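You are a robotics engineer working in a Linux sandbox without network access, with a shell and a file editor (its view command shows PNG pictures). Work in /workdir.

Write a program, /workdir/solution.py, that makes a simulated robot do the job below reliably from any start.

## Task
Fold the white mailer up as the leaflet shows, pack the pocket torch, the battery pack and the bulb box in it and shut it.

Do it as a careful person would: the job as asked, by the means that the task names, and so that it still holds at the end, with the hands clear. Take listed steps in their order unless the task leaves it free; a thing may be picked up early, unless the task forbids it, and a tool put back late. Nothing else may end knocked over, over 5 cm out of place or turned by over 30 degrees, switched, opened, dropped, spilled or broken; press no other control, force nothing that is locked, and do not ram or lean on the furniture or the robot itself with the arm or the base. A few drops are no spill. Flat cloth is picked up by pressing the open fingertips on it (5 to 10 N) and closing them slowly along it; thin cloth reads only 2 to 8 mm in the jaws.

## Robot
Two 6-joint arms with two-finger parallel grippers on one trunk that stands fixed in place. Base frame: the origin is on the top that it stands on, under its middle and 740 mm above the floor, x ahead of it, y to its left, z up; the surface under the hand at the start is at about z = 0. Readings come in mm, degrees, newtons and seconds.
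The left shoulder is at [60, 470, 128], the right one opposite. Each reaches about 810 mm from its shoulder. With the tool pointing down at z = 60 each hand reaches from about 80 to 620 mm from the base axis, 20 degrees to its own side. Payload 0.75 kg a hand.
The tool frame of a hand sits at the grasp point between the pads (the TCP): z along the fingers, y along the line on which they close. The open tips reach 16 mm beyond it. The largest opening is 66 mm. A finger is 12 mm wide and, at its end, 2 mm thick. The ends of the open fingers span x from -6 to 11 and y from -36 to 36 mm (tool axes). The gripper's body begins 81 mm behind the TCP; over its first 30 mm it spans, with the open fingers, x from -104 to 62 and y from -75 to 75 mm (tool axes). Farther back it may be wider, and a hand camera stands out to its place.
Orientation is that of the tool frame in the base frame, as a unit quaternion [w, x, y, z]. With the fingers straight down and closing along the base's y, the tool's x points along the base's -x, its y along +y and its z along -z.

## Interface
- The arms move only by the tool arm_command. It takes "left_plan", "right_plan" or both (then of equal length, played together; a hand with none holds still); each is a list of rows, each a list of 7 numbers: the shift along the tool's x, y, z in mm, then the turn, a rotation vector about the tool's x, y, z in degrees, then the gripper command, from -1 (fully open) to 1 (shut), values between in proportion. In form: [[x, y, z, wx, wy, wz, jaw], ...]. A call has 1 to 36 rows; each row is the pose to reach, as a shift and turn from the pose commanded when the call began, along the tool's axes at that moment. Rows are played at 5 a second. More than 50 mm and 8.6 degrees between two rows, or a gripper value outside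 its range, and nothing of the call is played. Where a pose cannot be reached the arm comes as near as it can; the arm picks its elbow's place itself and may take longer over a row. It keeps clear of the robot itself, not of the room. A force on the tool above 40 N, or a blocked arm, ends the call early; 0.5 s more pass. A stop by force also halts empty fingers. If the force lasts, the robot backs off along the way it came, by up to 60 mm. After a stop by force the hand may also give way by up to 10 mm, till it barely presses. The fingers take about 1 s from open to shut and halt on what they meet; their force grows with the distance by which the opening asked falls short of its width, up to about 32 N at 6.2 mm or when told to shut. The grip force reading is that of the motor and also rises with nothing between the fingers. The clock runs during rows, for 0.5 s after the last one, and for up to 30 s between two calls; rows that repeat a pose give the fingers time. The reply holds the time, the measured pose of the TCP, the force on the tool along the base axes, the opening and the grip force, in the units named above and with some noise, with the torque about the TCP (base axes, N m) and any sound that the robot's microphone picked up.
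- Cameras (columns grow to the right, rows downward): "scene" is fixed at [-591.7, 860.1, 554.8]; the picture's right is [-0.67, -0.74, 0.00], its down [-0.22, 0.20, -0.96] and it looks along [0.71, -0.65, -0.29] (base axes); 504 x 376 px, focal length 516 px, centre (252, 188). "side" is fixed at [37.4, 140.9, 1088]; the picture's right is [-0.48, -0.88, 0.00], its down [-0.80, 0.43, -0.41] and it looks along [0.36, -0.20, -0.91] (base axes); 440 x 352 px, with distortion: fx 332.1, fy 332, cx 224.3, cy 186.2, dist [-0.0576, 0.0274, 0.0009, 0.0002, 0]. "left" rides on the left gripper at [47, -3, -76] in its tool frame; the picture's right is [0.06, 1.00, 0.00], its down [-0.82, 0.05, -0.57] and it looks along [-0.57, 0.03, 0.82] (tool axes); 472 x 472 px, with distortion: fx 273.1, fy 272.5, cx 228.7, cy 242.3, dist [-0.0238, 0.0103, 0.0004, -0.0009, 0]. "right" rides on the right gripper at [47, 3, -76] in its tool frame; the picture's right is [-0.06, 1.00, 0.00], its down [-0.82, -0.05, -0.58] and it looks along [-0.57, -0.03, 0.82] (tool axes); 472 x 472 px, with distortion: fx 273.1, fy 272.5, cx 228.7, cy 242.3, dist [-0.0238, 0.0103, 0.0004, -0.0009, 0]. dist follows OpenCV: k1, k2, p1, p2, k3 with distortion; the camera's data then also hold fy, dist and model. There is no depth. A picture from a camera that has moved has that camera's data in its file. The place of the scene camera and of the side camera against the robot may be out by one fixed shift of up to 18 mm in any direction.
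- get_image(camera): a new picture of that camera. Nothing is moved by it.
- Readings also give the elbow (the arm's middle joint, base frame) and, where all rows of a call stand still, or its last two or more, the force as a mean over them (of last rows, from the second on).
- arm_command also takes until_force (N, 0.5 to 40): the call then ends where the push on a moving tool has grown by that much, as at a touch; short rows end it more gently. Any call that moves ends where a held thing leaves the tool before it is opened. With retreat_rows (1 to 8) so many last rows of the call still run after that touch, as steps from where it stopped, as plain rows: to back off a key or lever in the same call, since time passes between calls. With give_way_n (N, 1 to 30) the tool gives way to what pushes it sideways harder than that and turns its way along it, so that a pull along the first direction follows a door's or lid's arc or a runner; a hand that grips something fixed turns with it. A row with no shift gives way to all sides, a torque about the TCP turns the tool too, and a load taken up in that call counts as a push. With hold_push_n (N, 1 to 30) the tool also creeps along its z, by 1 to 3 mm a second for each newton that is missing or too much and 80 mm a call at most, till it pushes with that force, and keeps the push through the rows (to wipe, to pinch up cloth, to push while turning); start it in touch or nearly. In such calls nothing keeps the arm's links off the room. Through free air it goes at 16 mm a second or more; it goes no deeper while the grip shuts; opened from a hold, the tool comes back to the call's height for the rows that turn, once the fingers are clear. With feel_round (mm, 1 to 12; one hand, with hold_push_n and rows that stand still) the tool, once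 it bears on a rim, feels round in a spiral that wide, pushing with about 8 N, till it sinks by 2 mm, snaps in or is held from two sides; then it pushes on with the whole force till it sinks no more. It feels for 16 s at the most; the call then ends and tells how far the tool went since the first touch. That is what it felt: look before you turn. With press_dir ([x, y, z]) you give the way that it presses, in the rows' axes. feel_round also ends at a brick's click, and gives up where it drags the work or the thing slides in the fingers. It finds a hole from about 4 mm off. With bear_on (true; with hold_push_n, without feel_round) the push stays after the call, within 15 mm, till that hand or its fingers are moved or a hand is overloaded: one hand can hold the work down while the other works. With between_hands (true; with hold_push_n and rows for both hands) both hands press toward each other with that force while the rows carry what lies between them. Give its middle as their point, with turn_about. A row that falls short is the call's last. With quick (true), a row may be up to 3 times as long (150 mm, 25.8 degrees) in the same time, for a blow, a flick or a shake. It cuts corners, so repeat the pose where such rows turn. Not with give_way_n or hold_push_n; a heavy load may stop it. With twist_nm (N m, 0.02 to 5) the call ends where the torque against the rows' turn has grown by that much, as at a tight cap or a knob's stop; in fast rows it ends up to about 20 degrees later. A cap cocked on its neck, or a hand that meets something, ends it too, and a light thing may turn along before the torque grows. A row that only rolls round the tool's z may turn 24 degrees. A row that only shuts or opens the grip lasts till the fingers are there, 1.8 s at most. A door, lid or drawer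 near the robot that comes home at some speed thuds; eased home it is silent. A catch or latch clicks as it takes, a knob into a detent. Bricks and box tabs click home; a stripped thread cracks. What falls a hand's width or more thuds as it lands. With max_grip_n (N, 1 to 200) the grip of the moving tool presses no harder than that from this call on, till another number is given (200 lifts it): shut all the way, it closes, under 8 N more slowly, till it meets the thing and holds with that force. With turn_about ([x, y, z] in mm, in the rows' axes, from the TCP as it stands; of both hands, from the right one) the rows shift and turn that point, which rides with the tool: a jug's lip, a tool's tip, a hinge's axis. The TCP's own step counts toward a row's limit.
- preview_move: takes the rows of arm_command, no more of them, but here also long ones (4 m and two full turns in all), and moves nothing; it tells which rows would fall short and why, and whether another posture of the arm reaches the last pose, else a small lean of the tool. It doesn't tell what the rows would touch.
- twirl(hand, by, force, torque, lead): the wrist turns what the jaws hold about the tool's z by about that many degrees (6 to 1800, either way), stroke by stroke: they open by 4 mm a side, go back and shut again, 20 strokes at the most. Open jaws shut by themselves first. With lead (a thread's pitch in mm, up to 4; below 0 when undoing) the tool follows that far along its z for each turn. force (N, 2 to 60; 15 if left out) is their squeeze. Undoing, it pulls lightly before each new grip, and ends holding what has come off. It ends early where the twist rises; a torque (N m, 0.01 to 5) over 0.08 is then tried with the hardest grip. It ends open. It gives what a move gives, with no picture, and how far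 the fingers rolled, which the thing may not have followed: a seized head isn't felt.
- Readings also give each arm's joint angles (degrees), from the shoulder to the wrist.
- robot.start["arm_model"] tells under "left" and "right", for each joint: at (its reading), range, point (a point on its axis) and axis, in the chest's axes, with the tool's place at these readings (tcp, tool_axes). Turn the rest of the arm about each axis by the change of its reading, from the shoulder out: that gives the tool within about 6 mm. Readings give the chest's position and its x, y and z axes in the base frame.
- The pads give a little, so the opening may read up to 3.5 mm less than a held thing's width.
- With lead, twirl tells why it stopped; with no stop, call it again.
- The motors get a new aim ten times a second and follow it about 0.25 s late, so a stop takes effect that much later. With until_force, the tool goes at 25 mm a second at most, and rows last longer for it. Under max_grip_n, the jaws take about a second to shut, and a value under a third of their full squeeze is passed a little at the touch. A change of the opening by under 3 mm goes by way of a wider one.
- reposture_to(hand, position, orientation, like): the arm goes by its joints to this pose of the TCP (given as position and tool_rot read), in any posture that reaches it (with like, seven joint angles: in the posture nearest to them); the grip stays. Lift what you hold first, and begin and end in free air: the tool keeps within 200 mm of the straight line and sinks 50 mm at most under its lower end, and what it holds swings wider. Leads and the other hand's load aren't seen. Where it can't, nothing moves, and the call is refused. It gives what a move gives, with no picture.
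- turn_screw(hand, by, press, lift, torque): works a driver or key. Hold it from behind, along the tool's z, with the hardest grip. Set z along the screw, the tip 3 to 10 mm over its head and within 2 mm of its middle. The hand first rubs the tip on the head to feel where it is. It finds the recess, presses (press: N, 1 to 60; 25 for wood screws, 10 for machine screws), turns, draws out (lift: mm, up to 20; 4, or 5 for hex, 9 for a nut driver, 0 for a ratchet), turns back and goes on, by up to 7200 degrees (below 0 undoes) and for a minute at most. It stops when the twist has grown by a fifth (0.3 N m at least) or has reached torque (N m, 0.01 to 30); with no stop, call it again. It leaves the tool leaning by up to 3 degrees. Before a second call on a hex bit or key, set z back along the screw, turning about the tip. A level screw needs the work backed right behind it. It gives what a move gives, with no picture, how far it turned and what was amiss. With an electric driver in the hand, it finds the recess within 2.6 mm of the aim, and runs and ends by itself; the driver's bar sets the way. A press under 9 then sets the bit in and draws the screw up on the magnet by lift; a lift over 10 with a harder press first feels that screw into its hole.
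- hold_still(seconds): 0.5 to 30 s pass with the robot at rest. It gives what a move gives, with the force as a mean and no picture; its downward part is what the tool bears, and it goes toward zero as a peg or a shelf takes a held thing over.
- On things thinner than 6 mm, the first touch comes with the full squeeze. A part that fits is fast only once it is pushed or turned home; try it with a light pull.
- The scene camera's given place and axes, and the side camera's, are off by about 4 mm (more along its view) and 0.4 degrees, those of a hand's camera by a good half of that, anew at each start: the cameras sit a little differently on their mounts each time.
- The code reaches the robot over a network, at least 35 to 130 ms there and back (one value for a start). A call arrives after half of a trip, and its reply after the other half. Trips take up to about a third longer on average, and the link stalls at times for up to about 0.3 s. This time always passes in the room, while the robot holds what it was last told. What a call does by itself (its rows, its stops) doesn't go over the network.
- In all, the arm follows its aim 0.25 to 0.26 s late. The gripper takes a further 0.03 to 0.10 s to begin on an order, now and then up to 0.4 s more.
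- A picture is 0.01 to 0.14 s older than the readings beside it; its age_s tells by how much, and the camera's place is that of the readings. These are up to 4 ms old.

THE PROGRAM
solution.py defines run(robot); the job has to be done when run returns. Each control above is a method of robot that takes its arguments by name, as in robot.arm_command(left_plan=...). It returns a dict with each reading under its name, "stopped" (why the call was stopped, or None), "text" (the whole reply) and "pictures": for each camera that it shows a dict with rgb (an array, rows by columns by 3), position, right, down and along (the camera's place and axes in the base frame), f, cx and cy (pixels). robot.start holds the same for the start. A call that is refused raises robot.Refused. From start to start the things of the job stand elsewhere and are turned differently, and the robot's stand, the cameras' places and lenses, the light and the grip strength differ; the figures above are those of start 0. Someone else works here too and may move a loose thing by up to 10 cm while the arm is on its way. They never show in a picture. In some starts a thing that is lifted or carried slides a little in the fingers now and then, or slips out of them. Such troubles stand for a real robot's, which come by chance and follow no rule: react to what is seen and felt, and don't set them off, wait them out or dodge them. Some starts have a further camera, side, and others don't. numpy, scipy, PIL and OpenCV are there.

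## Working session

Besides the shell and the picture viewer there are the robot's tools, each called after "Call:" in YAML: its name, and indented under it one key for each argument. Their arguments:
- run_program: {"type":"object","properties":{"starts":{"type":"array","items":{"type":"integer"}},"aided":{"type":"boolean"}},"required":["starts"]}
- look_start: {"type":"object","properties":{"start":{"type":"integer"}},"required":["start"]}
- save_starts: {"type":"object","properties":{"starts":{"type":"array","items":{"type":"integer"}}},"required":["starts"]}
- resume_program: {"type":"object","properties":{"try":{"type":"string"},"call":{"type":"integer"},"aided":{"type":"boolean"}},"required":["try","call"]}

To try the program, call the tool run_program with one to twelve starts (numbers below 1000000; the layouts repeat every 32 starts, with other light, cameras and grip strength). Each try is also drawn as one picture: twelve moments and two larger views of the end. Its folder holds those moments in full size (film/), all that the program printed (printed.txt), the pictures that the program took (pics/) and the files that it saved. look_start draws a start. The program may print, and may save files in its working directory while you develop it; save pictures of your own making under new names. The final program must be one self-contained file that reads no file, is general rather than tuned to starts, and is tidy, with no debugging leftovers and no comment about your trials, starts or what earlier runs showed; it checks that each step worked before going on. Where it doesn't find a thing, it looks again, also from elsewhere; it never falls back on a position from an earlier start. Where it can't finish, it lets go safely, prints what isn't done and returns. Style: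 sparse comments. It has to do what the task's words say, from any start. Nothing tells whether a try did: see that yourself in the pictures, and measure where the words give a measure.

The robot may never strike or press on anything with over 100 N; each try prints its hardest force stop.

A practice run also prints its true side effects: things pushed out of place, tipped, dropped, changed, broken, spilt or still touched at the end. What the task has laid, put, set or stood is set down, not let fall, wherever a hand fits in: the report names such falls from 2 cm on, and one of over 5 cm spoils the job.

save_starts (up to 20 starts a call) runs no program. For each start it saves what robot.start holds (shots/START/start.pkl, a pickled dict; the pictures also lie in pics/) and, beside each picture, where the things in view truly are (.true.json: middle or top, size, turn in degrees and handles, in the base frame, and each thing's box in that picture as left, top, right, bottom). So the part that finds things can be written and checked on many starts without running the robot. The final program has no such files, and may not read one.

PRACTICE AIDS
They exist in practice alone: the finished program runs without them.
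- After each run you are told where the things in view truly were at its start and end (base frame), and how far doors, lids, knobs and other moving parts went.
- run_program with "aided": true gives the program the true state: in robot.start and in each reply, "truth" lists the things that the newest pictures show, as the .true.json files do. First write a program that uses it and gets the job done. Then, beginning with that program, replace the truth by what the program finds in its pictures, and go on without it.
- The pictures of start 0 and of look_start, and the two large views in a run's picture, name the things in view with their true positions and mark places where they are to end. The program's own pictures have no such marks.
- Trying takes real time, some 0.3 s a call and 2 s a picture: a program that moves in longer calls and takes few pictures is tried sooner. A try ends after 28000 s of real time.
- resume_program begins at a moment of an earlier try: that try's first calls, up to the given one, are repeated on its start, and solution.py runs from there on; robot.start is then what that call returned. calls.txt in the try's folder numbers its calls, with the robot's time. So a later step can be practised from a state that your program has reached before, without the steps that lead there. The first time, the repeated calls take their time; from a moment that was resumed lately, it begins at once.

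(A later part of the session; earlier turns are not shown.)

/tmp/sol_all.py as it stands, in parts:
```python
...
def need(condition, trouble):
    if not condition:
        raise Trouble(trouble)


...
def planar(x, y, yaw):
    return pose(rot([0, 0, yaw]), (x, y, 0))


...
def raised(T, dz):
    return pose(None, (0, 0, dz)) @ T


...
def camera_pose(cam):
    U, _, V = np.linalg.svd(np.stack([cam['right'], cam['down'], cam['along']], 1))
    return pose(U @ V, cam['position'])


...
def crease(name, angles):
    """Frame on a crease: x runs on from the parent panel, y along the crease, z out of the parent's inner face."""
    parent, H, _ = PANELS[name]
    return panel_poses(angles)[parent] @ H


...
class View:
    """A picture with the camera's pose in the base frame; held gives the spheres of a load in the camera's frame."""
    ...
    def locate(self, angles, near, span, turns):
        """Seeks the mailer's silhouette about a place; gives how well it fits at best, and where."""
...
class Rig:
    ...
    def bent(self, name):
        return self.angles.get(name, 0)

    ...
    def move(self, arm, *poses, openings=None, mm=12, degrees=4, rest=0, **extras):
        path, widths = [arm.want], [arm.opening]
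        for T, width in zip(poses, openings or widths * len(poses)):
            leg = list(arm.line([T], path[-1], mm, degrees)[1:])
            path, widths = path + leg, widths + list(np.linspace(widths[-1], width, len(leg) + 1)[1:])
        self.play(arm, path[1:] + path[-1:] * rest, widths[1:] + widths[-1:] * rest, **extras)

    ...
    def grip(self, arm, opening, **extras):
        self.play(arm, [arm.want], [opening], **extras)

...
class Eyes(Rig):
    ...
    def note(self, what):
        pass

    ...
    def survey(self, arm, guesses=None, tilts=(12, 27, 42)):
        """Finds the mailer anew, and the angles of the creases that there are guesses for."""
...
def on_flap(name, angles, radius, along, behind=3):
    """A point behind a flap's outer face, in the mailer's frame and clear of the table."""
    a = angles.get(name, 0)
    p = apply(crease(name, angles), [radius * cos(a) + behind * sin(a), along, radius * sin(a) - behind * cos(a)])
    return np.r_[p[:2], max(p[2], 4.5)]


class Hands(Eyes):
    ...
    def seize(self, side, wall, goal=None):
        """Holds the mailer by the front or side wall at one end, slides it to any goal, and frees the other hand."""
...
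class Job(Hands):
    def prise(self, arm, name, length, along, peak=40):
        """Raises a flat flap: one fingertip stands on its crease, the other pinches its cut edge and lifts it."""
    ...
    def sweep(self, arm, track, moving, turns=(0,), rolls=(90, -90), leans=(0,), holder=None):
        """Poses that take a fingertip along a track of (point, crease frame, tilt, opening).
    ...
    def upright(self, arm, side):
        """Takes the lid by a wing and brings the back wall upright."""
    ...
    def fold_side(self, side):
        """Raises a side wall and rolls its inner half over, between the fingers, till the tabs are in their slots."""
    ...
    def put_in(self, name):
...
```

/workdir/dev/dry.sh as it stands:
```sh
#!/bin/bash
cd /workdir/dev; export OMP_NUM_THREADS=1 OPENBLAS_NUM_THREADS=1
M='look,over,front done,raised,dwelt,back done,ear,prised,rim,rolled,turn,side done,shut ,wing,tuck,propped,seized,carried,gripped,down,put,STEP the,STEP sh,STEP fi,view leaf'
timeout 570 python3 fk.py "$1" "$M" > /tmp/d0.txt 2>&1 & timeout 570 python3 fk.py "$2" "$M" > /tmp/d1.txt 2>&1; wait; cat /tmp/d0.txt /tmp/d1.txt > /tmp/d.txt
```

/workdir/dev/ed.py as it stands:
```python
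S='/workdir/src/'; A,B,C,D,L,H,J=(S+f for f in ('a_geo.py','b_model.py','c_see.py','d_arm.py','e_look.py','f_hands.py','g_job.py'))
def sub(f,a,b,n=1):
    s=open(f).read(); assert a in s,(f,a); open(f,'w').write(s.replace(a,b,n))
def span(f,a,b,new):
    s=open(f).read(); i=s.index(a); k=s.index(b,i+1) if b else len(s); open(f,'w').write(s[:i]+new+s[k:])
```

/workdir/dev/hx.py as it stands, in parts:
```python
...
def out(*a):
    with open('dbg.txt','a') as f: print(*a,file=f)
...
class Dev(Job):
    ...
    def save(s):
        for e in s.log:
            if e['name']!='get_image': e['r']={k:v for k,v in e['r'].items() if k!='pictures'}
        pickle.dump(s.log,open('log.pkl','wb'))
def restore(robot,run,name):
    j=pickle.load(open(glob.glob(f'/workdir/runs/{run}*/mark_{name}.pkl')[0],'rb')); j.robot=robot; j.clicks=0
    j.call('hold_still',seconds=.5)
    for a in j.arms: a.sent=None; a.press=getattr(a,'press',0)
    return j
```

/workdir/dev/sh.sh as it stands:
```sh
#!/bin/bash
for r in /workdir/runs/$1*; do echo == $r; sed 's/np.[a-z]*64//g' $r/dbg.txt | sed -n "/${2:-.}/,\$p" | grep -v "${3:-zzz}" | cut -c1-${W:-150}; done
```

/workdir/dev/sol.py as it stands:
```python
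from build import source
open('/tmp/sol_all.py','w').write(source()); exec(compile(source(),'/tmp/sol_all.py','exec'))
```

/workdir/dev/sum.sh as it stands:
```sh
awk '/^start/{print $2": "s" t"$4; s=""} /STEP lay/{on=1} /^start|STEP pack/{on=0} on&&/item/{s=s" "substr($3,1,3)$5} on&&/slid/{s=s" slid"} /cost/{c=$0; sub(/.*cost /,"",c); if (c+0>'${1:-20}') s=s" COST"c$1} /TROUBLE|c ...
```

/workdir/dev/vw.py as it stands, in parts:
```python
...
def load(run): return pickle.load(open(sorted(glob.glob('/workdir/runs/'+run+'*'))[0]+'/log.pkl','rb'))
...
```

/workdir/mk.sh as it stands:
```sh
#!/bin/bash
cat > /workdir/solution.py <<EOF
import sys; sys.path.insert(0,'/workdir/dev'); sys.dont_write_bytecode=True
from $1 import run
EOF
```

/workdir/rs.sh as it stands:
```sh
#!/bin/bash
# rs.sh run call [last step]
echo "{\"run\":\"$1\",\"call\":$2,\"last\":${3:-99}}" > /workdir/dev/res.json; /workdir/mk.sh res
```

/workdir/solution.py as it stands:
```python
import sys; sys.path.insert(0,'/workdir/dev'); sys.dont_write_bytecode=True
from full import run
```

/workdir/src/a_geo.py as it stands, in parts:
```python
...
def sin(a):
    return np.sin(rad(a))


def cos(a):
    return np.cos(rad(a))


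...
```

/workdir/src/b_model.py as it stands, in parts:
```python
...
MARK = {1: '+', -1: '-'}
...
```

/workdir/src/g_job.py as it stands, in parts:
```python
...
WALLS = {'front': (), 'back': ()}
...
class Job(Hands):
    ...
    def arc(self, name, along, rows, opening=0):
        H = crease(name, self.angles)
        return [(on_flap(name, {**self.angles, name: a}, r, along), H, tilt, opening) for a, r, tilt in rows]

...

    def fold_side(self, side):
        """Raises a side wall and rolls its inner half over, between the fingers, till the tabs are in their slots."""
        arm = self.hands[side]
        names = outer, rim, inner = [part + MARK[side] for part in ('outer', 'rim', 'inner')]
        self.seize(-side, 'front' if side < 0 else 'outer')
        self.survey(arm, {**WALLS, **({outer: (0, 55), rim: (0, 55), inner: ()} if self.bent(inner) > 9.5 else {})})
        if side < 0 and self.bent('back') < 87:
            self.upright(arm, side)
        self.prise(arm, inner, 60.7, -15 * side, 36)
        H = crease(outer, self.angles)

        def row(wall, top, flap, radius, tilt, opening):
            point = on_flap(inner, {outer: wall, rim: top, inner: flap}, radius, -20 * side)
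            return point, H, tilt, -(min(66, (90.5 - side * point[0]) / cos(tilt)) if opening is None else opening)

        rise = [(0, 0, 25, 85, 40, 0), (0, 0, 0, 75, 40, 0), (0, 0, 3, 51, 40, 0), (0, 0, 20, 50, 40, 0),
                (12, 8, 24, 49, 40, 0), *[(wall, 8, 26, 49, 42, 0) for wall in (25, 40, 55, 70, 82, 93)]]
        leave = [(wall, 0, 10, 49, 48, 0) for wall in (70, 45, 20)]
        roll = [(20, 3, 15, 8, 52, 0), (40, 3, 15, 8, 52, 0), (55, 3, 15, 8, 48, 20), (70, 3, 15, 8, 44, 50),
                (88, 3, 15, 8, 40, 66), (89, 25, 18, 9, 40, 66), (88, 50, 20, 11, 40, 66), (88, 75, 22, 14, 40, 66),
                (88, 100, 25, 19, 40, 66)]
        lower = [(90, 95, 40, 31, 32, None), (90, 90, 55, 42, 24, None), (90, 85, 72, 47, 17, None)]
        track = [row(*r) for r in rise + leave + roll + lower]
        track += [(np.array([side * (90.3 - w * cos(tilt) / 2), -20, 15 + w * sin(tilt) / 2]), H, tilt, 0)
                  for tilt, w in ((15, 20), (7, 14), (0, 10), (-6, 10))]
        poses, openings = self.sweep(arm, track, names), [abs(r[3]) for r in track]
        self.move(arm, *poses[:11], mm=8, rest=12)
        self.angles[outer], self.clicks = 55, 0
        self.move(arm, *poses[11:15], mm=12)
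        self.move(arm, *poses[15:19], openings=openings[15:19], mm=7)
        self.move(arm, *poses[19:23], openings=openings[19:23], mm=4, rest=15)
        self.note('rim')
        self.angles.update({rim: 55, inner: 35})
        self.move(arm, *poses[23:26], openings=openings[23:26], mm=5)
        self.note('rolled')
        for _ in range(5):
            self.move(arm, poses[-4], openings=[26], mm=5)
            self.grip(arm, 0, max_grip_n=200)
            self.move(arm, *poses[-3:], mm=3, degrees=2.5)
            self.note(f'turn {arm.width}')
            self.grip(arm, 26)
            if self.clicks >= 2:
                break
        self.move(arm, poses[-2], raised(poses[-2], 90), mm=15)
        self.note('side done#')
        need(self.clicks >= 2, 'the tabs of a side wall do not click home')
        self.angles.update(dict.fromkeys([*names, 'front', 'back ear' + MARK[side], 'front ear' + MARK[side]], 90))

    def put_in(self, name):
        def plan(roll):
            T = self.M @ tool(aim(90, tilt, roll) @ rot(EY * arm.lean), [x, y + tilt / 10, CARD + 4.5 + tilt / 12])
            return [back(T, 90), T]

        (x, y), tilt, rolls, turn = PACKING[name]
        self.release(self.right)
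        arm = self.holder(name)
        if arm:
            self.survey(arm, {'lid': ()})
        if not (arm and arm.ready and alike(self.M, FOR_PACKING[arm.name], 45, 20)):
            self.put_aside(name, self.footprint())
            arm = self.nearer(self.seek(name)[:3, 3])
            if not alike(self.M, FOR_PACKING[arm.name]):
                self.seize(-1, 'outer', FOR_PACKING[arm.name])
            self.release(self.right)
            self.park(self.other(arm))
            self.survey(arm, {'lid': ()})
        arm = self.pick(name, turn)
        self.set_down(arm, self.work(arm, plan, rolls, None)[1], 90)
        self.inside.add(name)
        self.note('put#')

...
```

View /workdir/pics/a.png

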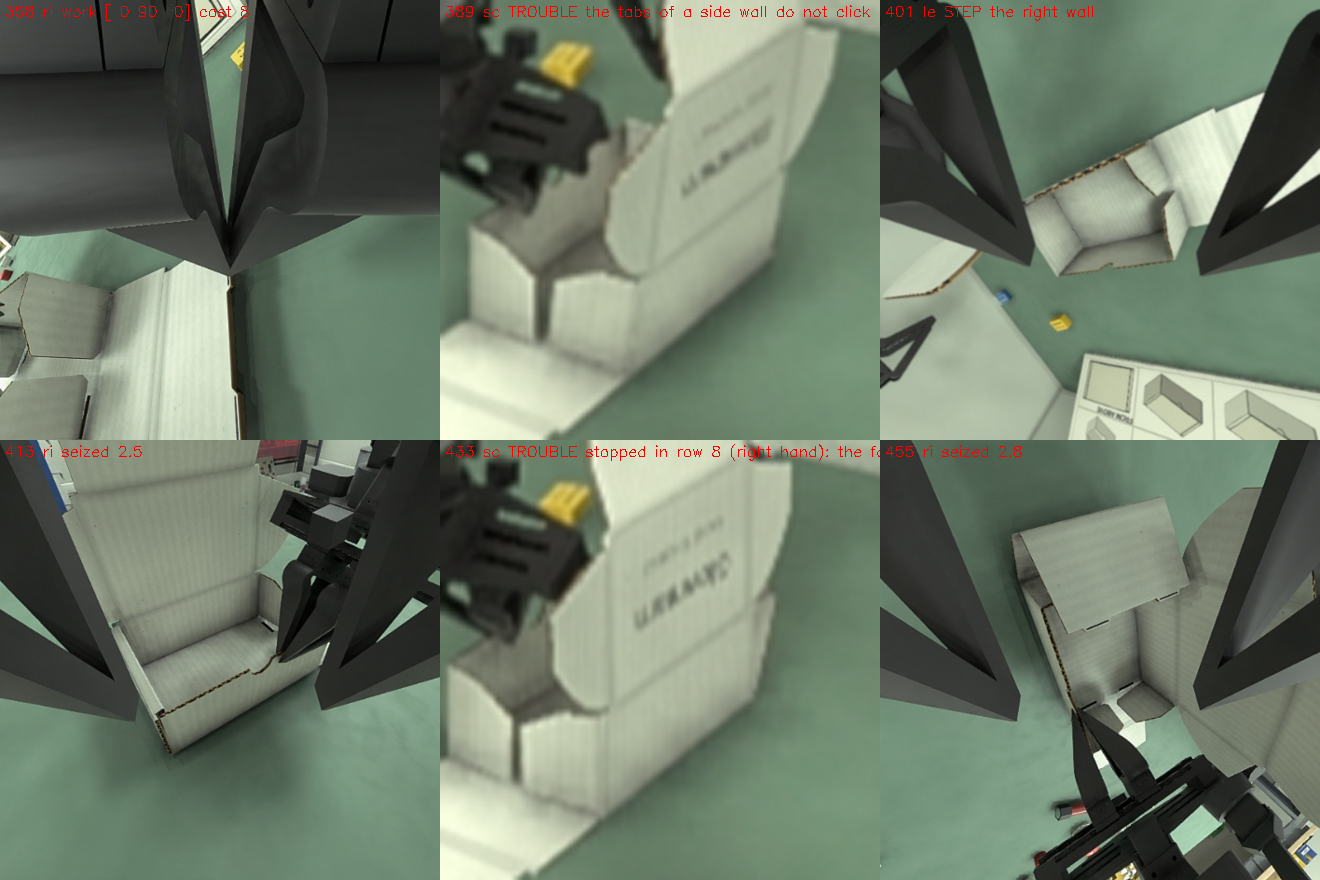

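```bash
cd /workdir; cp -r src bak/src_072; cd dev; python3 - <<'EOF'
from ed import *
span(J,'    def fold_side(self, side):','    def put_in(self, name):','''    def fold_side(self, side):
        """Raises a side wall and rolls its inner half over, between the fingers, till the tabs are in their slots."""
        def row(wall, top, flap, radius, tilt, opening):
            point = on_flap(inner, {outer: wall, rim: top, inner: flap}, radius, -20 * side)
            return point, H, tilt, -(min(66, (90.5 - side * point[0]) / cos(tilt)) if opening is None else opening)

        arm = self.hands[side]
        names = outer, rim, inner = [part + MARK[side] for part in ('outer', 'rim', 'inner')]
        H, begun = crease(outer, {}), {outer: (0, 55, 90), rim: (0, 55, 80), inner: (15, 60, 100)}
        self.seize(-side, 'front' if side < 0 else 'outer')
        self.survey(arm, {**WALLS, **(begun if self.bent(inner) > 9.5 else {})})
        lower = [row(*r, None) for r in ((90, 95, 40, 31, 32), (90, 90, 55, 42, 24), (90, 85, 72, 47, 17))]
        lower += [(np.array([side * (90.3 - w * cos(tilt) / 2), -20, 15 + w * sin(tilt) / 2]), H, tilt, 0)
                  for tilt, w in ((15, 20), (7, 14), (0, 10), (-6, 10), (0, 26))]
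        if self.bent(rim) + self.bent(inner) > 60:
            rows = [(25, 95, 55), (30, 54, 55), (50, 50, 55), (70, 50, 55), (90, 48, 52), (90, 32, 42)]
            track = self.arc(outer, -20 * side, rows, 66) + lower
            poses = self.sweep(arm, track, names)
            self.move(arm, *poses[:6], mm=6)
        else:
            if side < 0 and self.bent('back') < 87:
                self.upright(arm, side)
            self.prise(arm, inner, 60.7, -15 * side, 36)
            rise = [(0, 0, 25, 85, 40, 0), (0, 0, 0, 75, 40, 0), (0, 0, 3, 51, 40, 0), (0, 0, 20, 50, 40, 0),
                    (12, 8, 24, 49, 40, 0), *[(wall, 8, 26, 49, 42, 0) for wall in (25, 40, 55, 70, 82, 93)]]
            leave = [(wall, 0, 10, 49, 48, 0) for wall in (70, 45, 20)]
            roll = [(20, 3, 15, 8, 52, 0), (40, 3, 15, 8, 52, 0), (55, 3, 15, 8, 48, 20), (70, 3, 15, 8, 44, 50),
                    (88, 3, 15, 8, 40, 66), (89, 25, 18, 9, 40, 66), (88, 50, 20, 11, 40, 66),
                    (88, 75, 22, 14, 40, 66), (88, 100, 25, 19, 40, 66)]
            track = [row(*r) for r in rise + leave + roll] + lower
            poses = self.sweep(arm, track, names)
            self.move(arm, *poses[:11], mm=8, rest=12)
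            self.angles[outer], self.clicks = 55, 0
            self.move(arm, *poses[11:15], mm=12)
            self.move(arm, *poses[15:19], openings=[0, 20, 50, 66], mm=7)
            self.move(arm, *poses[19:23], mm=4, rest=15)
            self.angles.update({rim: 55, inner: 35})
        self.note('rim')
        self.move(arm, *poses[-8:-5], openings=[-r[3] for r in lower[:3]], mm=5)
        self.note('rolled')
        self.angles.update({outer: 90, rim: 80, inner: 100})
        self.seat(arm, poses[-5:-1], poses[-1])
        self.angles.update(dict.fromkeys([*names, 'front', 'back ear' + MARK[side], 'front ear' + MARK[side]], 90))

    def seat(self, arm, rocking, astride):
        """Squeezes a side wall and rocks the hand: one way lifts the tabs over the floor, the other sinks them."""
        for _ in range(7):
            if arm.width > 11:
                self.move(arm, astride, openings=[26], mm=5)
                self.grip(arm, 0, max_grip_n=200)
                self.note(f'closed {arm.width}')
                self.move(arm, rocking[0], mm=3, degrees=2.5)
                self.note(f'lifted {arm.width}')
            else:
                self.grip(arm, 26)
                self.move(arm, rocking[0], mm=5)
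                self.grip(arm, 0, max_grip_n=200)
            self.move(arm, *rocking[1:], mm=3, degrees=2.5)
            self.note(f'turn {arm.width}')
            if self.clicks >= 2:
                break
        self.grip(arm, 26)
        self.move(arm, rocking[2], raised(rocking[2], 90), mm=15)
        self.note('side done#')
        need(self.clicks >= 2, 'the tabs of a side wall do not click home')

''')
EOF
./dry.sh '[5]' '[2]'; sh sum.sh; tail -2 /tmp/d0.txt; cd ..; ./rs.sh 072_start299 325 7
```

```text
5:  bul(198,-427) bul(270,-485) slid slid slid slid slid COST27:274 298 closed 0: r(-77,-20,15) e(0,0,0) F(0,0,1) COST29:318 341 closed 0: l(77,-20,15) e(0,0,0) F(0,0,0) COST25:374 COST24:407 t952
2:  bat(231,-447) bat(270,-500) slid slid COST27:217 241 closed 0: r(-77,-20,15) e(0,0,0) F(0,-1,0) COST29:261 284 closed 0: l(77,-20,15) e(0,0,0) F(0,0,0) COST26:317 COST27:349 t877
The mailer is folded, packed and shut.
start 5 time 952 calls 608 cpu 19
```

Call:
resume_program:
  try: "072_start299"
  call: 325
  aided: true

```text
start 299: the program ran to its end; ended at 718 s after 107 calls; force stops 0; side effects: none; picture: runs/073_start299/film.png
truly, at the start (base frame, mm): white mailer middle [250.0, -264.0, 2.0], turned -43.0 degrees; pocket torch middle [264.0, 122.0, 9.0], turned -9.0 degrees; white mailer inside top [253.0, -261.0, 3.0], turned -43.0 degrees; battery pack middle [428.0, -514.0, 8.0], turned -76.0 degrees; bulb box middle [496.0, -287.0, 8.0], turned 134.0 degrees; lens disc middle [408.0, 435.0, 9.0], turned -90.0 degrees; reflector cup middle [328.0, 435.0, 12.0], turned -90.0 degrees; white mailer right outer wall middle [337.0, -346.0, 2.0], turned to -0.0 degrees (shut 90.0, open 0.0); driver block middle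 [503.0, 440.0, 13.0], turned -90.0 degrees; white mailer right front ear middle [272.0, -398.0, 2.0], turned to -0.0 degrees (shut 90.0, open 0.0); lens disc middle [408.0, 360.0, 9.0], turned -90.0 degrees; white mailer right wall top middle [363.0, -370.0, 2.0], turned to 0.0 degrees (shut 90.0, open 0.0); alloy thumb nut middle [483.0, 380.0, 9.0], turned 90.0 degrees; white mailer front wall middle [193.0, -325.0, 2.0], turned to 0.0 degrees (shut 90.0, open 0.0); reflector cup middle [328.0, 360.0, 12.0], turned -90.0 degrees; white mailer right inner wall middle [388.0, -393.0, 2.0], turned to 0.0 degrees (shut 90.0, open 0.0)
truly, at the end (base frame, mm): white mailer middle [290.0, -98.0, 2.0], turned 91.0 degrees; pocket torch middle [390.0, 200.0, 9.0], turned -40.0 degrees; white mailer inside top [286.0, -98.0, 3.0], turned 91.0 degrees; battery pack middle [428.0, -514.0, 8.0], turned -76.0 degrees; bulb box middle [502.0, -355.0, 8.0], turned 105.0 degrees; reflector cup middle [328.0, 360.0, 12.0], turned -90.0 degrees; reflector cup middle [328.0, 435.0, 12.0], turned -90.0 degrees; lens disc middle [408.0, 360.0, 9.0], turned -90.0 degrees; lens disc middle [408.0, 435.0, 9.0], turned -90.0 degrees; lamp module middle [258.0, 360.0, 8.0], turned -90.0 degrees; reflector cup middle [328.0, 285.0, 12.0], turned -90.0 degrees; lamp module middle [258.0, 435.0, 8.0], turned -90.0 degrees; lens disc middle [408.0, 285.0, 9.0], turned -90.0 degrees; lamp module middle [258.0, 285.0, 8.0], turned -90.0 degrees; alloy thumb nut middle [483.0, 380.0, 9.0], turned 90.0 degrees; white mailer left lid wing middle [230.0, -199.0, 115.0], turned to 0.6 degrees (shut 90.0, open 0.0)
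truly, parts that move: white mailer right outer wall turns from 90 (shut) to 0 (open) degrees: -0 at the start, -0.5 to 90.4 on the way, 89.6 at the end; white mailer right front ear turns from 90 (shut) to 0 (open) degrees: -0 at the start, -43.3 to 144.1 on the way, 89.4 at the end; white mailer right wall top turns from 90 (shut) to 0 (open) degrees: 0 at the start, -1.2 to 97.6 on the way, 80.1 at the end; white mailer front wall turns from 90 (shut) to 0 (open) degrees: 0 at the start, 0 to 150.7 on the way, 88.3 at the end; white mailer right inner wall turns from 90 (shut) to 0 (open) degrees: 0 at the start, 0 to 105.6 on the way, 99.1 at the end; white mailer back wall turns from 90 (shut) to 0 (open) degrees: -0 at the start, -0 to 144.1 on the way, 85.5 at the end; white mailer left outer wall turns from 90 (shut) to 0 (open) degrees: -0 at the start, -0.2 to 90.4 on the way, 89.6 at the end; white mailer left back ear turns from 90 (shut) to 0 (open) degrees: 0 at the start, -17.6 to 153.4 on the way, 89.4 at the end
The mailer is folded, packed and shut.
```

```bash
cd /workdir; grep -E " (rim|rolled|closed [0-9.]*|lifted [0-9.]*|turn [0-9.]*|side done):|click|TROUBLE" runs/073_start299/dbg.txt | cut -c1-130
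```

```text
364 rim: be-=90 fe-=90 i-=27 o-=90 r-=90 M(-2,2,-1) r(-89,-23,37) e(2,-2,2) F(0,-2,5)
365 rolled: i-=55 r-=97 M(-2,2,-1) r(-74,-21,19) e(1,-1,1) F(-2,4,2)
367 closed 21.1: i-=86 r-=81 M(-2,3,-1) r(-79,-20,15) e(-1,0,0) F(-6,4,4)
368 lifted 11.7: i-=109 r-=69 M(-2,2,0) t5 r(-84,-21,15) e(-3,-1,-2) F(4,-6,1)
  369 !!  heard: click, click
369 turn 9.1: i-=100 r-=80 M(-3,3,-1) t1 r(-86,-20,14) e(-1,0,0) F(-7,4,1)
372 side done: M(-3,4,0) t1 r(-86,-20,103) e(-1,0,-2) F(1,1,-4)
414 rim: be+=90 fe+=90 i+=29 o+=90 r+=74 M(-8,0,0) l(87,-22,41) e(-4,-2,6) F(4,2,5)
415 rolled: i+=50 r+=98 M(-8,0,0) l(71,-21,25) e(-4,-1,6) F(6,2,2)
417 closed 23.0: i+=65 M(-7,0,0) l(75,-20,21) e(-2,0,6) F(6,2,3)
418 lifted 15.5: i+=106 r+=67 M(-8,-1,0) l(78,-21,21) e(-2,0,4) F(-10,-4,3)
  419 !!  heard: click, click
419 turn 8.7: i+=100 r+=80 M(-6,0,0) l(84,-20,20) e(-1,0,6) F(11,4,2)
422 side done: M(-6,0,0) l(87,-22,103) e(2,-2,-2) F(-1,0,-2)
```

```bash
cd /workdir; cat > dev/res.py <<'EOF'
from hx import *
import traceback,json
def run(robot):
    cs=json.load(open('/workdir/dev/res.json'))
    if isinstance(cs,list): cs=min(cs,key=lambda c:abs(c['clock']-robot.start['clock']))
    c=cs; j=restore(robot,c['run'],c['call']); j.marks=True
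    try:
        if c.get('code'): exec(c['code'])
        else: j.first=j.step; j.lastt=c['last']; j.do()
    except Exception: out(traceback.format_exc()); raise
    finally: j.save()
EOF
echo '[{"run":"072_start299","call":393,"last":6,"clock":645},{"run":"072_start299","call":439,"last":6,"clock":729}]' > dev/res.json; ./mk.sh res
```

```text
(no output)
```

Call:
resume_program:
  try: "072_start299"
  call: 393
  aided: true

```text
start 299: the program ran to its end; ended at 715 s after 43 calls; force stops 0; side effects: none; picture: runs/074_start299/film.png
truly, at the start (base frame, mm): white mailer middle [250.0, -264.0, 2.0], turned -43.0 degrees; pocket torch middle [264.0, 122.0, 9.0], turned -9.0 degrees; white mailer inside top [253.0, -261.0, 3.0], turned -43.0 degrees; battery pack middle [428.0, -514.0, 8.0], turned -76.0 degrees; bulb box middle [496.0, -287.0, 8.0], turned 134.0 degrees; lens disc middle [408.0, 435.0, 9.0], turned -90.0 degrees; reflector cup middle [328.0, 435.0, 12.0], turned -90.0 degrees; white mailer right outer wall middle [337.0, -346.0, 2.0], turned to -0.0 degrees (shut 90.0, open 0.0); driver block middle [503.0, 440.0, 13.0], turned -90.0 degrees; white mailer right front ear middle [272.0, -398.0, 2.0], turned to -0.0 degrees (shut 90.0, open 0.0); lens disc middle [408.0, 360.0, 9.0], turned -90.0 degrees; white mailer right wall top middle [363.0, -370.0, 2.0], turned to 0.0 degrees (shut 90.0, open 0.0); alloy thumb nut middle [483.0, 380.0, 9.0], turned 90.0 degrees; white mailer front wall middle [193.0, -325.0, 2.0], turned to 0.0 degrees (shut 90.0, open 0.0); reflector cup middle [328.0, 360.0, 12.0], turned -90.0 degrees; white mailer right inner wall middle [388.0, -393.0, 2.0], turned to 0.0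 degrees (shut 90.0, open 0.0)
truly, at the end (base frame, mm): white mailer middle [291.0, -99.0, 2.0], turned 91.0 degrees; pocket torch middle [390.0, 200.0, 9.0], turned -40.0 degrees; white mailer inside top [287.0, -99.0, 3.0], turned 91.0 degrees; battery pack middle [428.0, -514.0, 8.0], turned -76.0 degrees; bulb box middle [502.0, -355.0, 8.0], turned 105.0 degrees; reflector cup middle [328.0, 360.0, 12.0], turned -90.0 degrees; reflector cup middle [328.0, 435.0, 12.0], turned -90.0 degrees; lens disc middle [408.0, 360.0, 9.0], turned -90.0 degrees; lens disc middle [408.0, 435.0, 9.0], turned -90.0 degrees; lamp module middle [258.0, 360.0, 8.0], turned -90.0 degrees; reflector cup middle [328.0, 285.0, 12.0], turned -90.0 degrees; lamp module middle [258.0, 435.0, 8.0], turned -90.0 degrees; lens disc middle [408.0, 285.0, 9.0], turned -90.0 degrees; lamp module middle [258.0, 285.0, 8.0], turned -90.0 degrees; white mailer left lid wing middle [230.0, -200.0, 115.0], turned to 0.7 degrees (shut 90.0, open 0.0); alloy thumb nut middle [483.0, 380.0, 9.0], turned 90.0 degrees
truly, parts that move: white mailer right outer wall turns from 90 (shut) to 0 (open) degrees: -0 at the start, -0 to 0.4 on the way, 0.2 at the end; white mailer right front ear turns from 90 (shut) to 0 (open) degrees: -0 at the start, -0 to 82.9 on the way, 82.7 at the end; white mailer right wall top turns from 90 (shut) to 0 (open) degrees: 0 at the start, -0.4 to 0 on the way, -0.4 at the end; white mailer front wall turns from 90 (shut) to 0 (open) degrees: 0 at the start, 0 to 90.1 on the way, 90.1 at the end; white mailer right inner wall turns from 90 (shut) to 0 (open) degrees: 0 at the start, 0 to 0.3 on the way, 0.3 at the end; white mailer left lid wing turns from 90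 (shut) to 0 (open) degrees: 0.1 at the start, 0.1 to 0.8 on the way, 0.7 at the end; white mailer right back ear turns from 90 (shut) to 0 (open) degrees: 82.9 at the start, 82.7 to 82.9 on the way, 82.7 at the end; white mailer back wall turns from 90 (shut) to 0 (open) degrees: 79.1 at the start, 79.1 to 91.6 on the way, 84.5 at the end
The mailer is folded, packed and shut.
```

Call:
resume_program:
  try: "072_start299"
  call: 439
  aided: true

```text
start 299: the program ran to its end; ended at 816 s after 53 calls; force stops 1, the hardest at 42 N; side effects: none; picture: runs/075_start299/film.png
truly, at the start (base frame, mm): white mailer middle [250.0, -264.0, 2.0], turned -43.0 degrees; pocket torch middle [264.0, 122.0, 9.0], turned -9.0 degrees; white mailer inside top [253.0, -261.0, 3.0], turned -43.0 degrees; battery pack middle [428.0, -514.0, 8.0], turned -76.0 degrees; bulb box middle [496.0, -287.0, 8.0], turned 134.0 degrees; lens disc middle [408.0, 435.0, 9.0], turned -90.0 degrees; reflector cup middle [328.0, 435.0, 12.0], turned -90.0 degrees; white mailer right outer wall middle [337.0, -346.0, 2.0], turned to -0.0 degrees (shut 90.0, open 0.0); driver block middle [503.0, 440.0, 13.0], turned -90.0 degrees; white mailer right front ear middle [272.0, -398.0, 2.0], turned to -0.0 degrees (shut 90.0, open 0.0); lens disc middle [408.0, 360.0, 9.0], turned -90.0 degrees; white mailer right wall top middle [363.0, -370.0, 2.0], turned to 0.0 degrees (shut 90.0, open 0.0); alloy thumb nut middle [483.0, 380.0, 9.0], turned 90.0 degrees; white mailer front wall middle [193.0, -325.0, 2.0], turned to 0.0 degrees (shut 90.0, open 0.0); reflector cup middle [328.0, 360.0, 12.0], turned -90.0 degrees; white mailer right inner wall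 middle [388.0, -393.0, 2.0], turned to 0.0 degrees (shut 90.0, open 0.0)
truly, at the end (base frame, mm): white mailer middle [304.0, -93.0, 2.0], turned 91.0 degrees; pocket torch middle [390.0, 200.0, 9.0], turned -40.0 degrees; white mailer inside top [300.0, -93.0, 3.0], turned 91.0 degrees; battery pack middle [428.0, -514.0, 8.0], turned -76.0 degrees; bulb box middle [502.0, -355.0, 8.0], turned 105.0 degrees; reflector cup middle [328.0, 360.0, 12.0], turned -90.0 degrees; reflector cup middle [328.0, 435.0, 12.0], turned -90.0 degrees; lens disc middle [408.0, 360.0, 9.0], turned -90.0 degrees; lens disc middle [408.0, 435.0, 9.0], turned -90.0 degrees; reflector cup middle [328.0, 285.0, 12.0], turned -90.0 degrees; lamp module middle [258.0, 360.0, 8.0], turned -90.0 degrees; lens disc middle [408.0, 285.0, 9.0], turned -90.0 degrees; lamp module middle [258.0, 435.0, 8.0], turned -90.0 degrees; lamp module middle [258.0, 285.0, 8.0], turned -90.0 degrees; white mailer left lid wing middle [242.0, -194.0, 115.0], turned to 1.3 degrees (shut 90.0, open 0.0); alloy thumb nut middle [483.0, 380.0, 9.0], turned 90.0 degrees
truly, parts that move: white mailer right outer wall turns from 90 (shut) to 0 (open) degrees: -0 at the start, -0 to 0.6 on the way, 0.4 at the end; white mailer right front ear turns from 90 (shut) to 0 (open) degrees: -0 at the start, -0 to 82.8 on the way, 82.7 at the end; white mailer right wall top turns from 90 (shut) to 0 (open) degrees: 0 at the start, -0.4 to 0 on the way, -0.3 at the end; white mailer front wall turns from 90 (shut) to 0 (open) degrees: 0 at the start, 0 to 90.3 on the way, 90.3 at the end; white mailer right inner wall turns from 90 (shut) to 0 (open) degrees: 0 at the start, 0 to 0.3 on the way, 0.3 at the end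; white mailer left lid wing turns from 90 (shut) to 0 (open) degrees: 0.7 at the start, 0.7 to 1.4 on the way, 1.3 at the end; white mailer right back ear turns from 90 (shut) to 0 (open) degrees: 82.8 at the start, 82.7 to 82.8 on the way, 82.7 at the end; white mailer left wall top turns from 90 (shut) to 0 (open) degrees: 69.5 at the start, 4.3 to 80.2 on the way, 79 at the end
The mailer is folded, packed and shut.
```

```bash
cd /workdir/dev; W=140 sh sh.sh 074; W=140 sh sh.sh 075
```

```text
== /workdir/runs/074_start299
394 STEP the right wall: M(-3,4,0) r(-84,-23,163) e(0,-2,0) F(0,0,-4) clock 646
402 look 215 0.64 0.02 0.01 : M(1,-1,0)
402 work [30  1] cost 5: M(1,-1,0)
410 look 155 0.69 0.00 0.00 : M(-3,3,0)
412 seized 2.9: M(-4,4,0) l(24,-53,50) e(0,0,6) F(7,4,0)
414 look 108 0.70 0.00 0.01 front~91 back~85 outer-~90 rim-~67 inner-~44: M(-4,6,0)
414 work [ 0 90  0] cost 12: M(-4,6,0)
418 look 54 0.73 0.00 0.09 : M(-3,6,-2)
419 rim: i-=64 o-=87 r-=57 M(-3,6,-2) r(-68,-20,53) e(-1,0,-3) F(-6,4,0)
420 rolled: i-=83 o-=88 r-=74 M(-3,6,-2) r(-77,-22,18) e(-1,-2,0) F(-5,4,1)
422 closed 8.4: i-=111 o-=90 r-=69 M(0,2,-2) r(-83,-23,13) e(-6,-3,-2) F(-7,3,3)
423 lifted 11.8: i-=113 r-=65 M(-3,4,-1) t5 r(-84,-23,15) e(-4,-3,-3) F(4,-6,-2)
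  424 !!  heard: click, click
424 turn 8.9: i-=100 r-=80 M(-4,4,-1) t1 r(-87,-23,15) e(-2,-2,1) F(-7,4,1)
427 side done: M(-4,4,-1) t1 r(-86,-21,104) e(0,-1,-1) F(0,1,-4)
== /workdir/runs/075_start299
440 STEP the right wall: M(7,-8,-1) r(-98,-30,98) e(0,0,-1) F(0,0,-4) clock 730
447 look 274 0.64 0.01 0.05 : M(-6,5,-1)
447 work [30 -1] cost -4: M(-6,5,-1)
451 look 104 0.85 0.02 0.00 : M(-5,6,-1)
453 seized 2.6: M(-5,4,-1) l(21,-52,50) e(-3,1,5) F(7,4,0)
455 look 208 0.98 0.00 0.00 front~91 back~85 outer-~51 rim-~35 inner-~63: M(-2,5,-1)
455 work [ 0 90  0] cost 11: M(-2,5,-1)
458 look 35 0.81 0.00 0.04 : M(-2,4,-1)
459 rim: o-=81 M(-3,4,-1) r(-70,-21,54) e(-4,-1,-2) F(-5,4,0)
460 rolled: i-=98 o-=88 r-=60 M(-2,4,-1) r(-76,-20,17) e(-1,0,-1) F(-4,4,2)
462 closed 8.3: be-=90 i-=113 o-=90 r-=67 M(0,1,-2) r(-83,-21,14) e(-6,-1,-1) F(-7,3,3)
463 lifted 11.5: i-=119 r-=59 M(-2,2,-1) t5 r(-84,-21,15) e(-3,-1,-3) F(4,-7,-1)
464 turn 9.3: i-=108 r-=72 M(-3,2,-1) t1 r(-87,-22,15) e(-1,-2,1) F(-6,5,1)
468 turn 9.2: back=84 M(-4,2,0) t1 r(-87,-20,15) e(-2,0,1) F(-6,4,2)
472 turn 9.0: M(-4,1,0) t1 r(-87,-20,15) e(-2,0,0) F(-6,3,2)
476 turn 9.1: i-=102 r-=78 M(-4,2,0) t1 r(-87,-20,14) e(-2,0,0) F(-5,3,1)
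  480 !!  heard: click, click
480 turn 9.0: i-=100 r-=80 M(-4,1,0) t1 r(-87,-20,15) e(-2,0,1) F(-7,4,3)
483 side done: M(-7,4,0) r(-90,-17,94) e(-4,3,-11) F(1,1,-11)
```

```bash
cd /workdir/dev; python3 - <<'EOF'
from ed import *
span(J,'''        for _ in range(7):
            if arm.width > 11:''','''            if self.clicks >= 2:''','''        for _ in range(8):
            start = astride if arm.width > 11 else rocking[0]
            self.grip(arm, 26)
            self.move(arm, start, mm=5)
            self.grip(arm, 0, max_grip_n=200)
            self.note(f'squeezed {arm.width}')
            self.move(arm, *(rocking if arm.width > 11 else rocking[1:]), mm=3, degrees=2.5)
            self.note(f'turn {arm.width}')
''')
EOF
cd ..; cat runs/067_start297/printed.txt; ls runs/067_start297/pics/*.png | sed 's/.*\///; s/.png//' | sort -n | tr '\n' ' '; grep STEP runs/072_start297/dbg.txt | cut -c1-40 | tr '\n' ' '
```

```text
At the back wall: the back wall does not stay up
At the back wall: the back wall does not stay up
At the right wing: the right hand cannot reach [ 225. -109.  197.]
The mailer is folded, packed and shut.
000_left 000_right 000_scene 000_side 001_scene 003_right 005_right 008_right 010_right 013_right 015_right 019_left 021_left 024_left 028_left 030_left 034_right 036_right 038_right 044_left 068_right 091_right 100_right 106_right 115_right 117_right 121_right 131_right 139_left 148_right 161_right 164_left 171_left 181_left 189_right 198_left 208_left 221_right 229_left 238_right 246_left 259_right 268_left 277_right 286_left 299_right 302_right 306_right 312_left 318_left 326_left 333_left 339_left 343_left 347_right 354_right 360_right 367_right 369_right 372_right 379_right 385_right 394_right 399_right 424_right 427_right 431_left 436_left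 446_left 452_left 475_right 479_right 489_left 493_left 504_left 514_right 519_right 528_right 533_right 542_right 544_right 548_right 560_right 572_right 577_right 587_right 596_right 598_right 603_right 610_left 616_left 627_left 631_left 640_left 648_left 656_left 661_right 667_right 679_right 682_right 687_right 697_left 703_left 708_right 713_right 723_right 731_right 740_right 746_right 751_right 758_right 760_right 765_left 768_right 773_right 800_right   0 STEP finding the things: clock 0  30 STEP laying the blank ready: M(-5,0, 119 STEP the front wall: M(-3,0,0) r(-49 160 STEP the back wall: M(-2,-1,-1) r(-1 212 STEP the left ears: M(-2,-1,-1) r(-7 248 STEP the right ears: M(-1,2,-1) t2 l 285 STEP the right wall: M(0,1,-1) r(-10 335 STEP the left wall: M(1,1,-1) t1 r(- 386 STEP packing: M(1,3,0) l(86,-22,103) 498 STEP the left wing: M(0,3,0) r(-2,-1 545 STEP the tuck flap: M(-1,0,-1) l(58, 580 STEP the right wing: M(1,0,-1) t1 r( 618 STEP the lid: M(-1,1,0) r(-84,-55,24 637 STEP shutting: M(0,3,-1) r(-122,7,23 
```

```bash
cd /workdir; python3 -c "
import cv2,numpy as np
ims=[]
for n in '164_left 181_left 198_left 208_left 221_right 229_left 259_right 268_left 299_right'.split():
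    im=cv2.resize(cv2.imread(f'runs/067_start297/pics/{n}.png')[::-1,::-1].copy(),(400,400)); cv2.putText(im,n,(5,20),0,.6,(0,0,255),2); ims.append(im)
cv2.imwrite('pics/a.png',np.vstack([np.hstack(ims[i:i+3]) for i in (0,3,6)]))"; cd dev; W=150 sh sh.sh 072_start297 'STEP the back wall' | head -22
```

```text
== /workdir/runs/072_start297
160 STEP the back wall: M(-2,-1,-1) r(-119,51,117) e(-1,1,1) F(0,0,3) clock 238
163 look 530 0.75 0.00 0.28 back~0 tuck~-0: M(-3,-1,-1)
163 work -1 cost 2: M(-3,-1,-1)
169 look 140 1.00 0.00 0.00 : M(-4,0,-1)
172 pinched 57.8: tuck=2 M(-3,0,0) l(1,245,3) e(1,0,0) F(-2,6,8) g7.4
173 prising 57.1: tuck=8 M(-3,0,-1) l(1,245,6) e(1,0,0) F(-2,9,12) g6.6
174 prising 56.7: tuck=21 M(-3,0,-1) l(1,243,12) e(1,0,0) F(-2,8,15) g7.4
175 prising 53.9: tuck=40 M(-3,0,-1) l(1,239,20) e(1,0,0) F(-2,10,16) g9.0
175 prised 53.9: M(-3,0,-1) l(1,239,20) e(1,0,0) F(-2,10,16) g9.0
178 look 147 0.97 0.00 0.01 tuck~18: tuck=18 M(-4,0,-1)
178 work [  0 -90   0] cost 4: M(-4,0,-1)
180 work hold [-185  -12   30] 30 0 cost 4: M(-4,0,-1)
185 look 458 0.79 0.00 0.28 : M(-3,-1,-1)
192 look 266 0.88 0.00 0.23 : M(-3,-1,-1)
195 over: lid=8 tuck=23 M(-3,-2,-1) l(18,-120,164) e(-2,0,1) F(-3,11,0)
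197 raised: back=68 lid=1 tuck=20 M(-3,-2,-1) l(19,199,231) e(-1,-1,-1) F(2,-5,2)
197 work [-15 -90   0] cost 15: M(-3,-2,-1)
200 look 43 0.83 0.00 0.26 : M(-2,-2,-1)
204 dwelt: back=144 be+=-17 be-=-17 M(-1,-8,-3) l(46,11,27) e(2,-6,18) F(1,-1,12)
206 back done: back=85 be+=-6 be-=-6 M(-1,-8,-3) l(44,143,60) e(-1,-1,-2) F(3,-6,-2)
212 look 422 0.77 0.00 0.16 back~83 lid~4 tuck~18: M(-2,-1,-1)
```

View /workdir/pics/a.png

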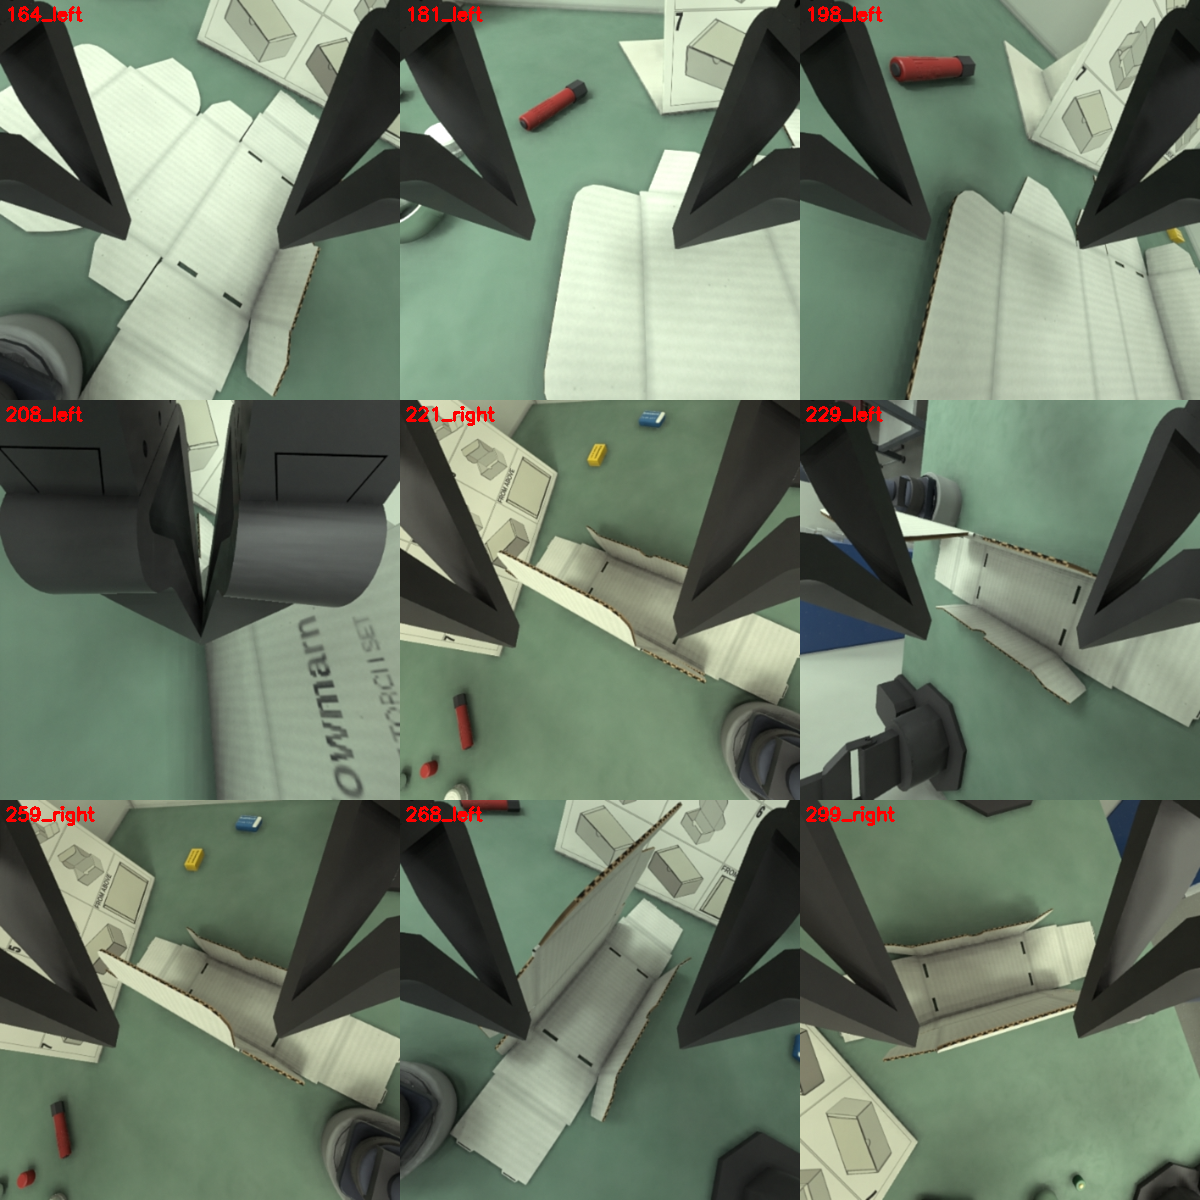

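```bash
cd /workdir/dev; cat > tb2.py <<'EOF'
from hx import *
import json
def view(run,n):
    cam=json.load(open(f'/workdir/runs/{run}/pics/{n}.json')); cam['rgb']=cv2.imread(f'/workdir/runs/{run}/pics/{n}.png')[...,::-1].copy()
    return View(cam,camera_pose(cam))
if __name__=='__main__':
  ang={'front':88,'front ear+':-5,'front ear-':-5,'back':86,'tuck':18}
  for n in '221_right 229_left 259_right 268_left 299_right'.split():
    v=view('067_start297',n); M=v.locate(ang,planar(218,-118,0),130,range(-36,37,6))[1]
    f=Fit(v,M,ang,{'front':2},(20,20,8),(8,2),WIDE); v.C=f.M@f.camera
    for free in ({'back':8,'lid':8,'tuck':8,'front':2},{'back':8,'lid':2,'tuck':8,'front':2}):
        g=Fit(v,f.M,ang,free,(20,20,8),reaches=WIDE); print(n,g.matched,round(g.share,2),{k:round(g.angles[k]) for k in free},end=' | ')
    print()
EOF
python3 tb2.py; cd ..; grep -h -A1 "back done" runs/0{62,72}*/dbg.txt | grep -v '^--' | sed 's/M(.*//; s/be.=[-0-9]*//g' | paste - - | cut -c1-110
```

```text
221_right 394 0.69 {'back': 77, 'lid': 15, 'tuck': 14, 'front': 87} | 221_right 354 0.66 {'back': 86, 'lid': 0, 'tuck': 20, 'front': 87} | 
229_left 370 0.68 {'back': 81, 'lid': 8, 'tuck': 15, 'front': 87} | 229_left 335 0.54 {'back': 84, 'lid': 4, 'tuck': 18, 'front': 87} | 
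259_right 417 0.7 {'back': 78, 'lid': 13, 'tuck': 14, 'front': 87} | 259_right 357 0.66 {'back': 86, 'lid': 0, 'tuck': 19, 'front': 88} | 
268_left 454 0.63 {'back': 85, 'lid': 0, 'tuck': 19, 'front': 88} | 268_left 453 0.63 {'back': 86, 'lid': 0, 'tuck': 20, 'front': 88} | 
299_right 308 0.79 {'back': 85, 'lid': 1, 'tuck': 19, 'front': 88} | 299_right 307 0.79 {'back': 85, 'lid': 0, 'tuck': 19, 'front': 88} | 
212 back done: back=86  	219 look 500 0.73 0.00 0.11 back~83 lid~6 tuck~16: 
241 back done: back=86  	248 look 546 0.71 0.00 0.09 back~85 lid~2 tuck~23: 
238 back done: back=85  	245 look 555 0.72 0.00 0.09 back~84 lid~1 tuck~24: 
239 back done: back=86  	246 look 508 0.75 0.00 0.11 back~84 lid~5 tuck~15: 
190 back done: back=87  	197 look 529 0.76 0.00 0.11 back~84 lid~6 tuck~15: 
233 back done: back=86  	240 look 520 0.73 0.00 0.11 back~85 lid~4 tuck~16: 
191 back done: back=86  	198 look 528 0.74 0.00 0.11 back~84 lid~5 tuck~16: 
224 back done: back=85  	231 look 529 0.75 0.00 0.11 back~84 lid~3 tuck~17: 
301 back done: back=86  	308 look 551 0.74 0.00 0.09 back~84 lid~1 tuck~23: 
225 back done: back=85  	232 look 531 0.75 0.00 0.10 back~83 lid~4 tuck~16: 
206 back done: back=85   	212 look 422 0.77 0.00 0.16 back~83 lid~4 tuck~18: 
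212 back done: back=85  	219 look 540 0.70 0.00 0.09 back~84 lid~1 tuck~24: 
248 back done: back=85  	255 look 546 0.72 0.00 0.09 back~84 lid~1 tuck~23: 
217 back done: back=86  	224 look 537 0.75 0.00 0.12 back~84 lid~4 tuck~17: 
```

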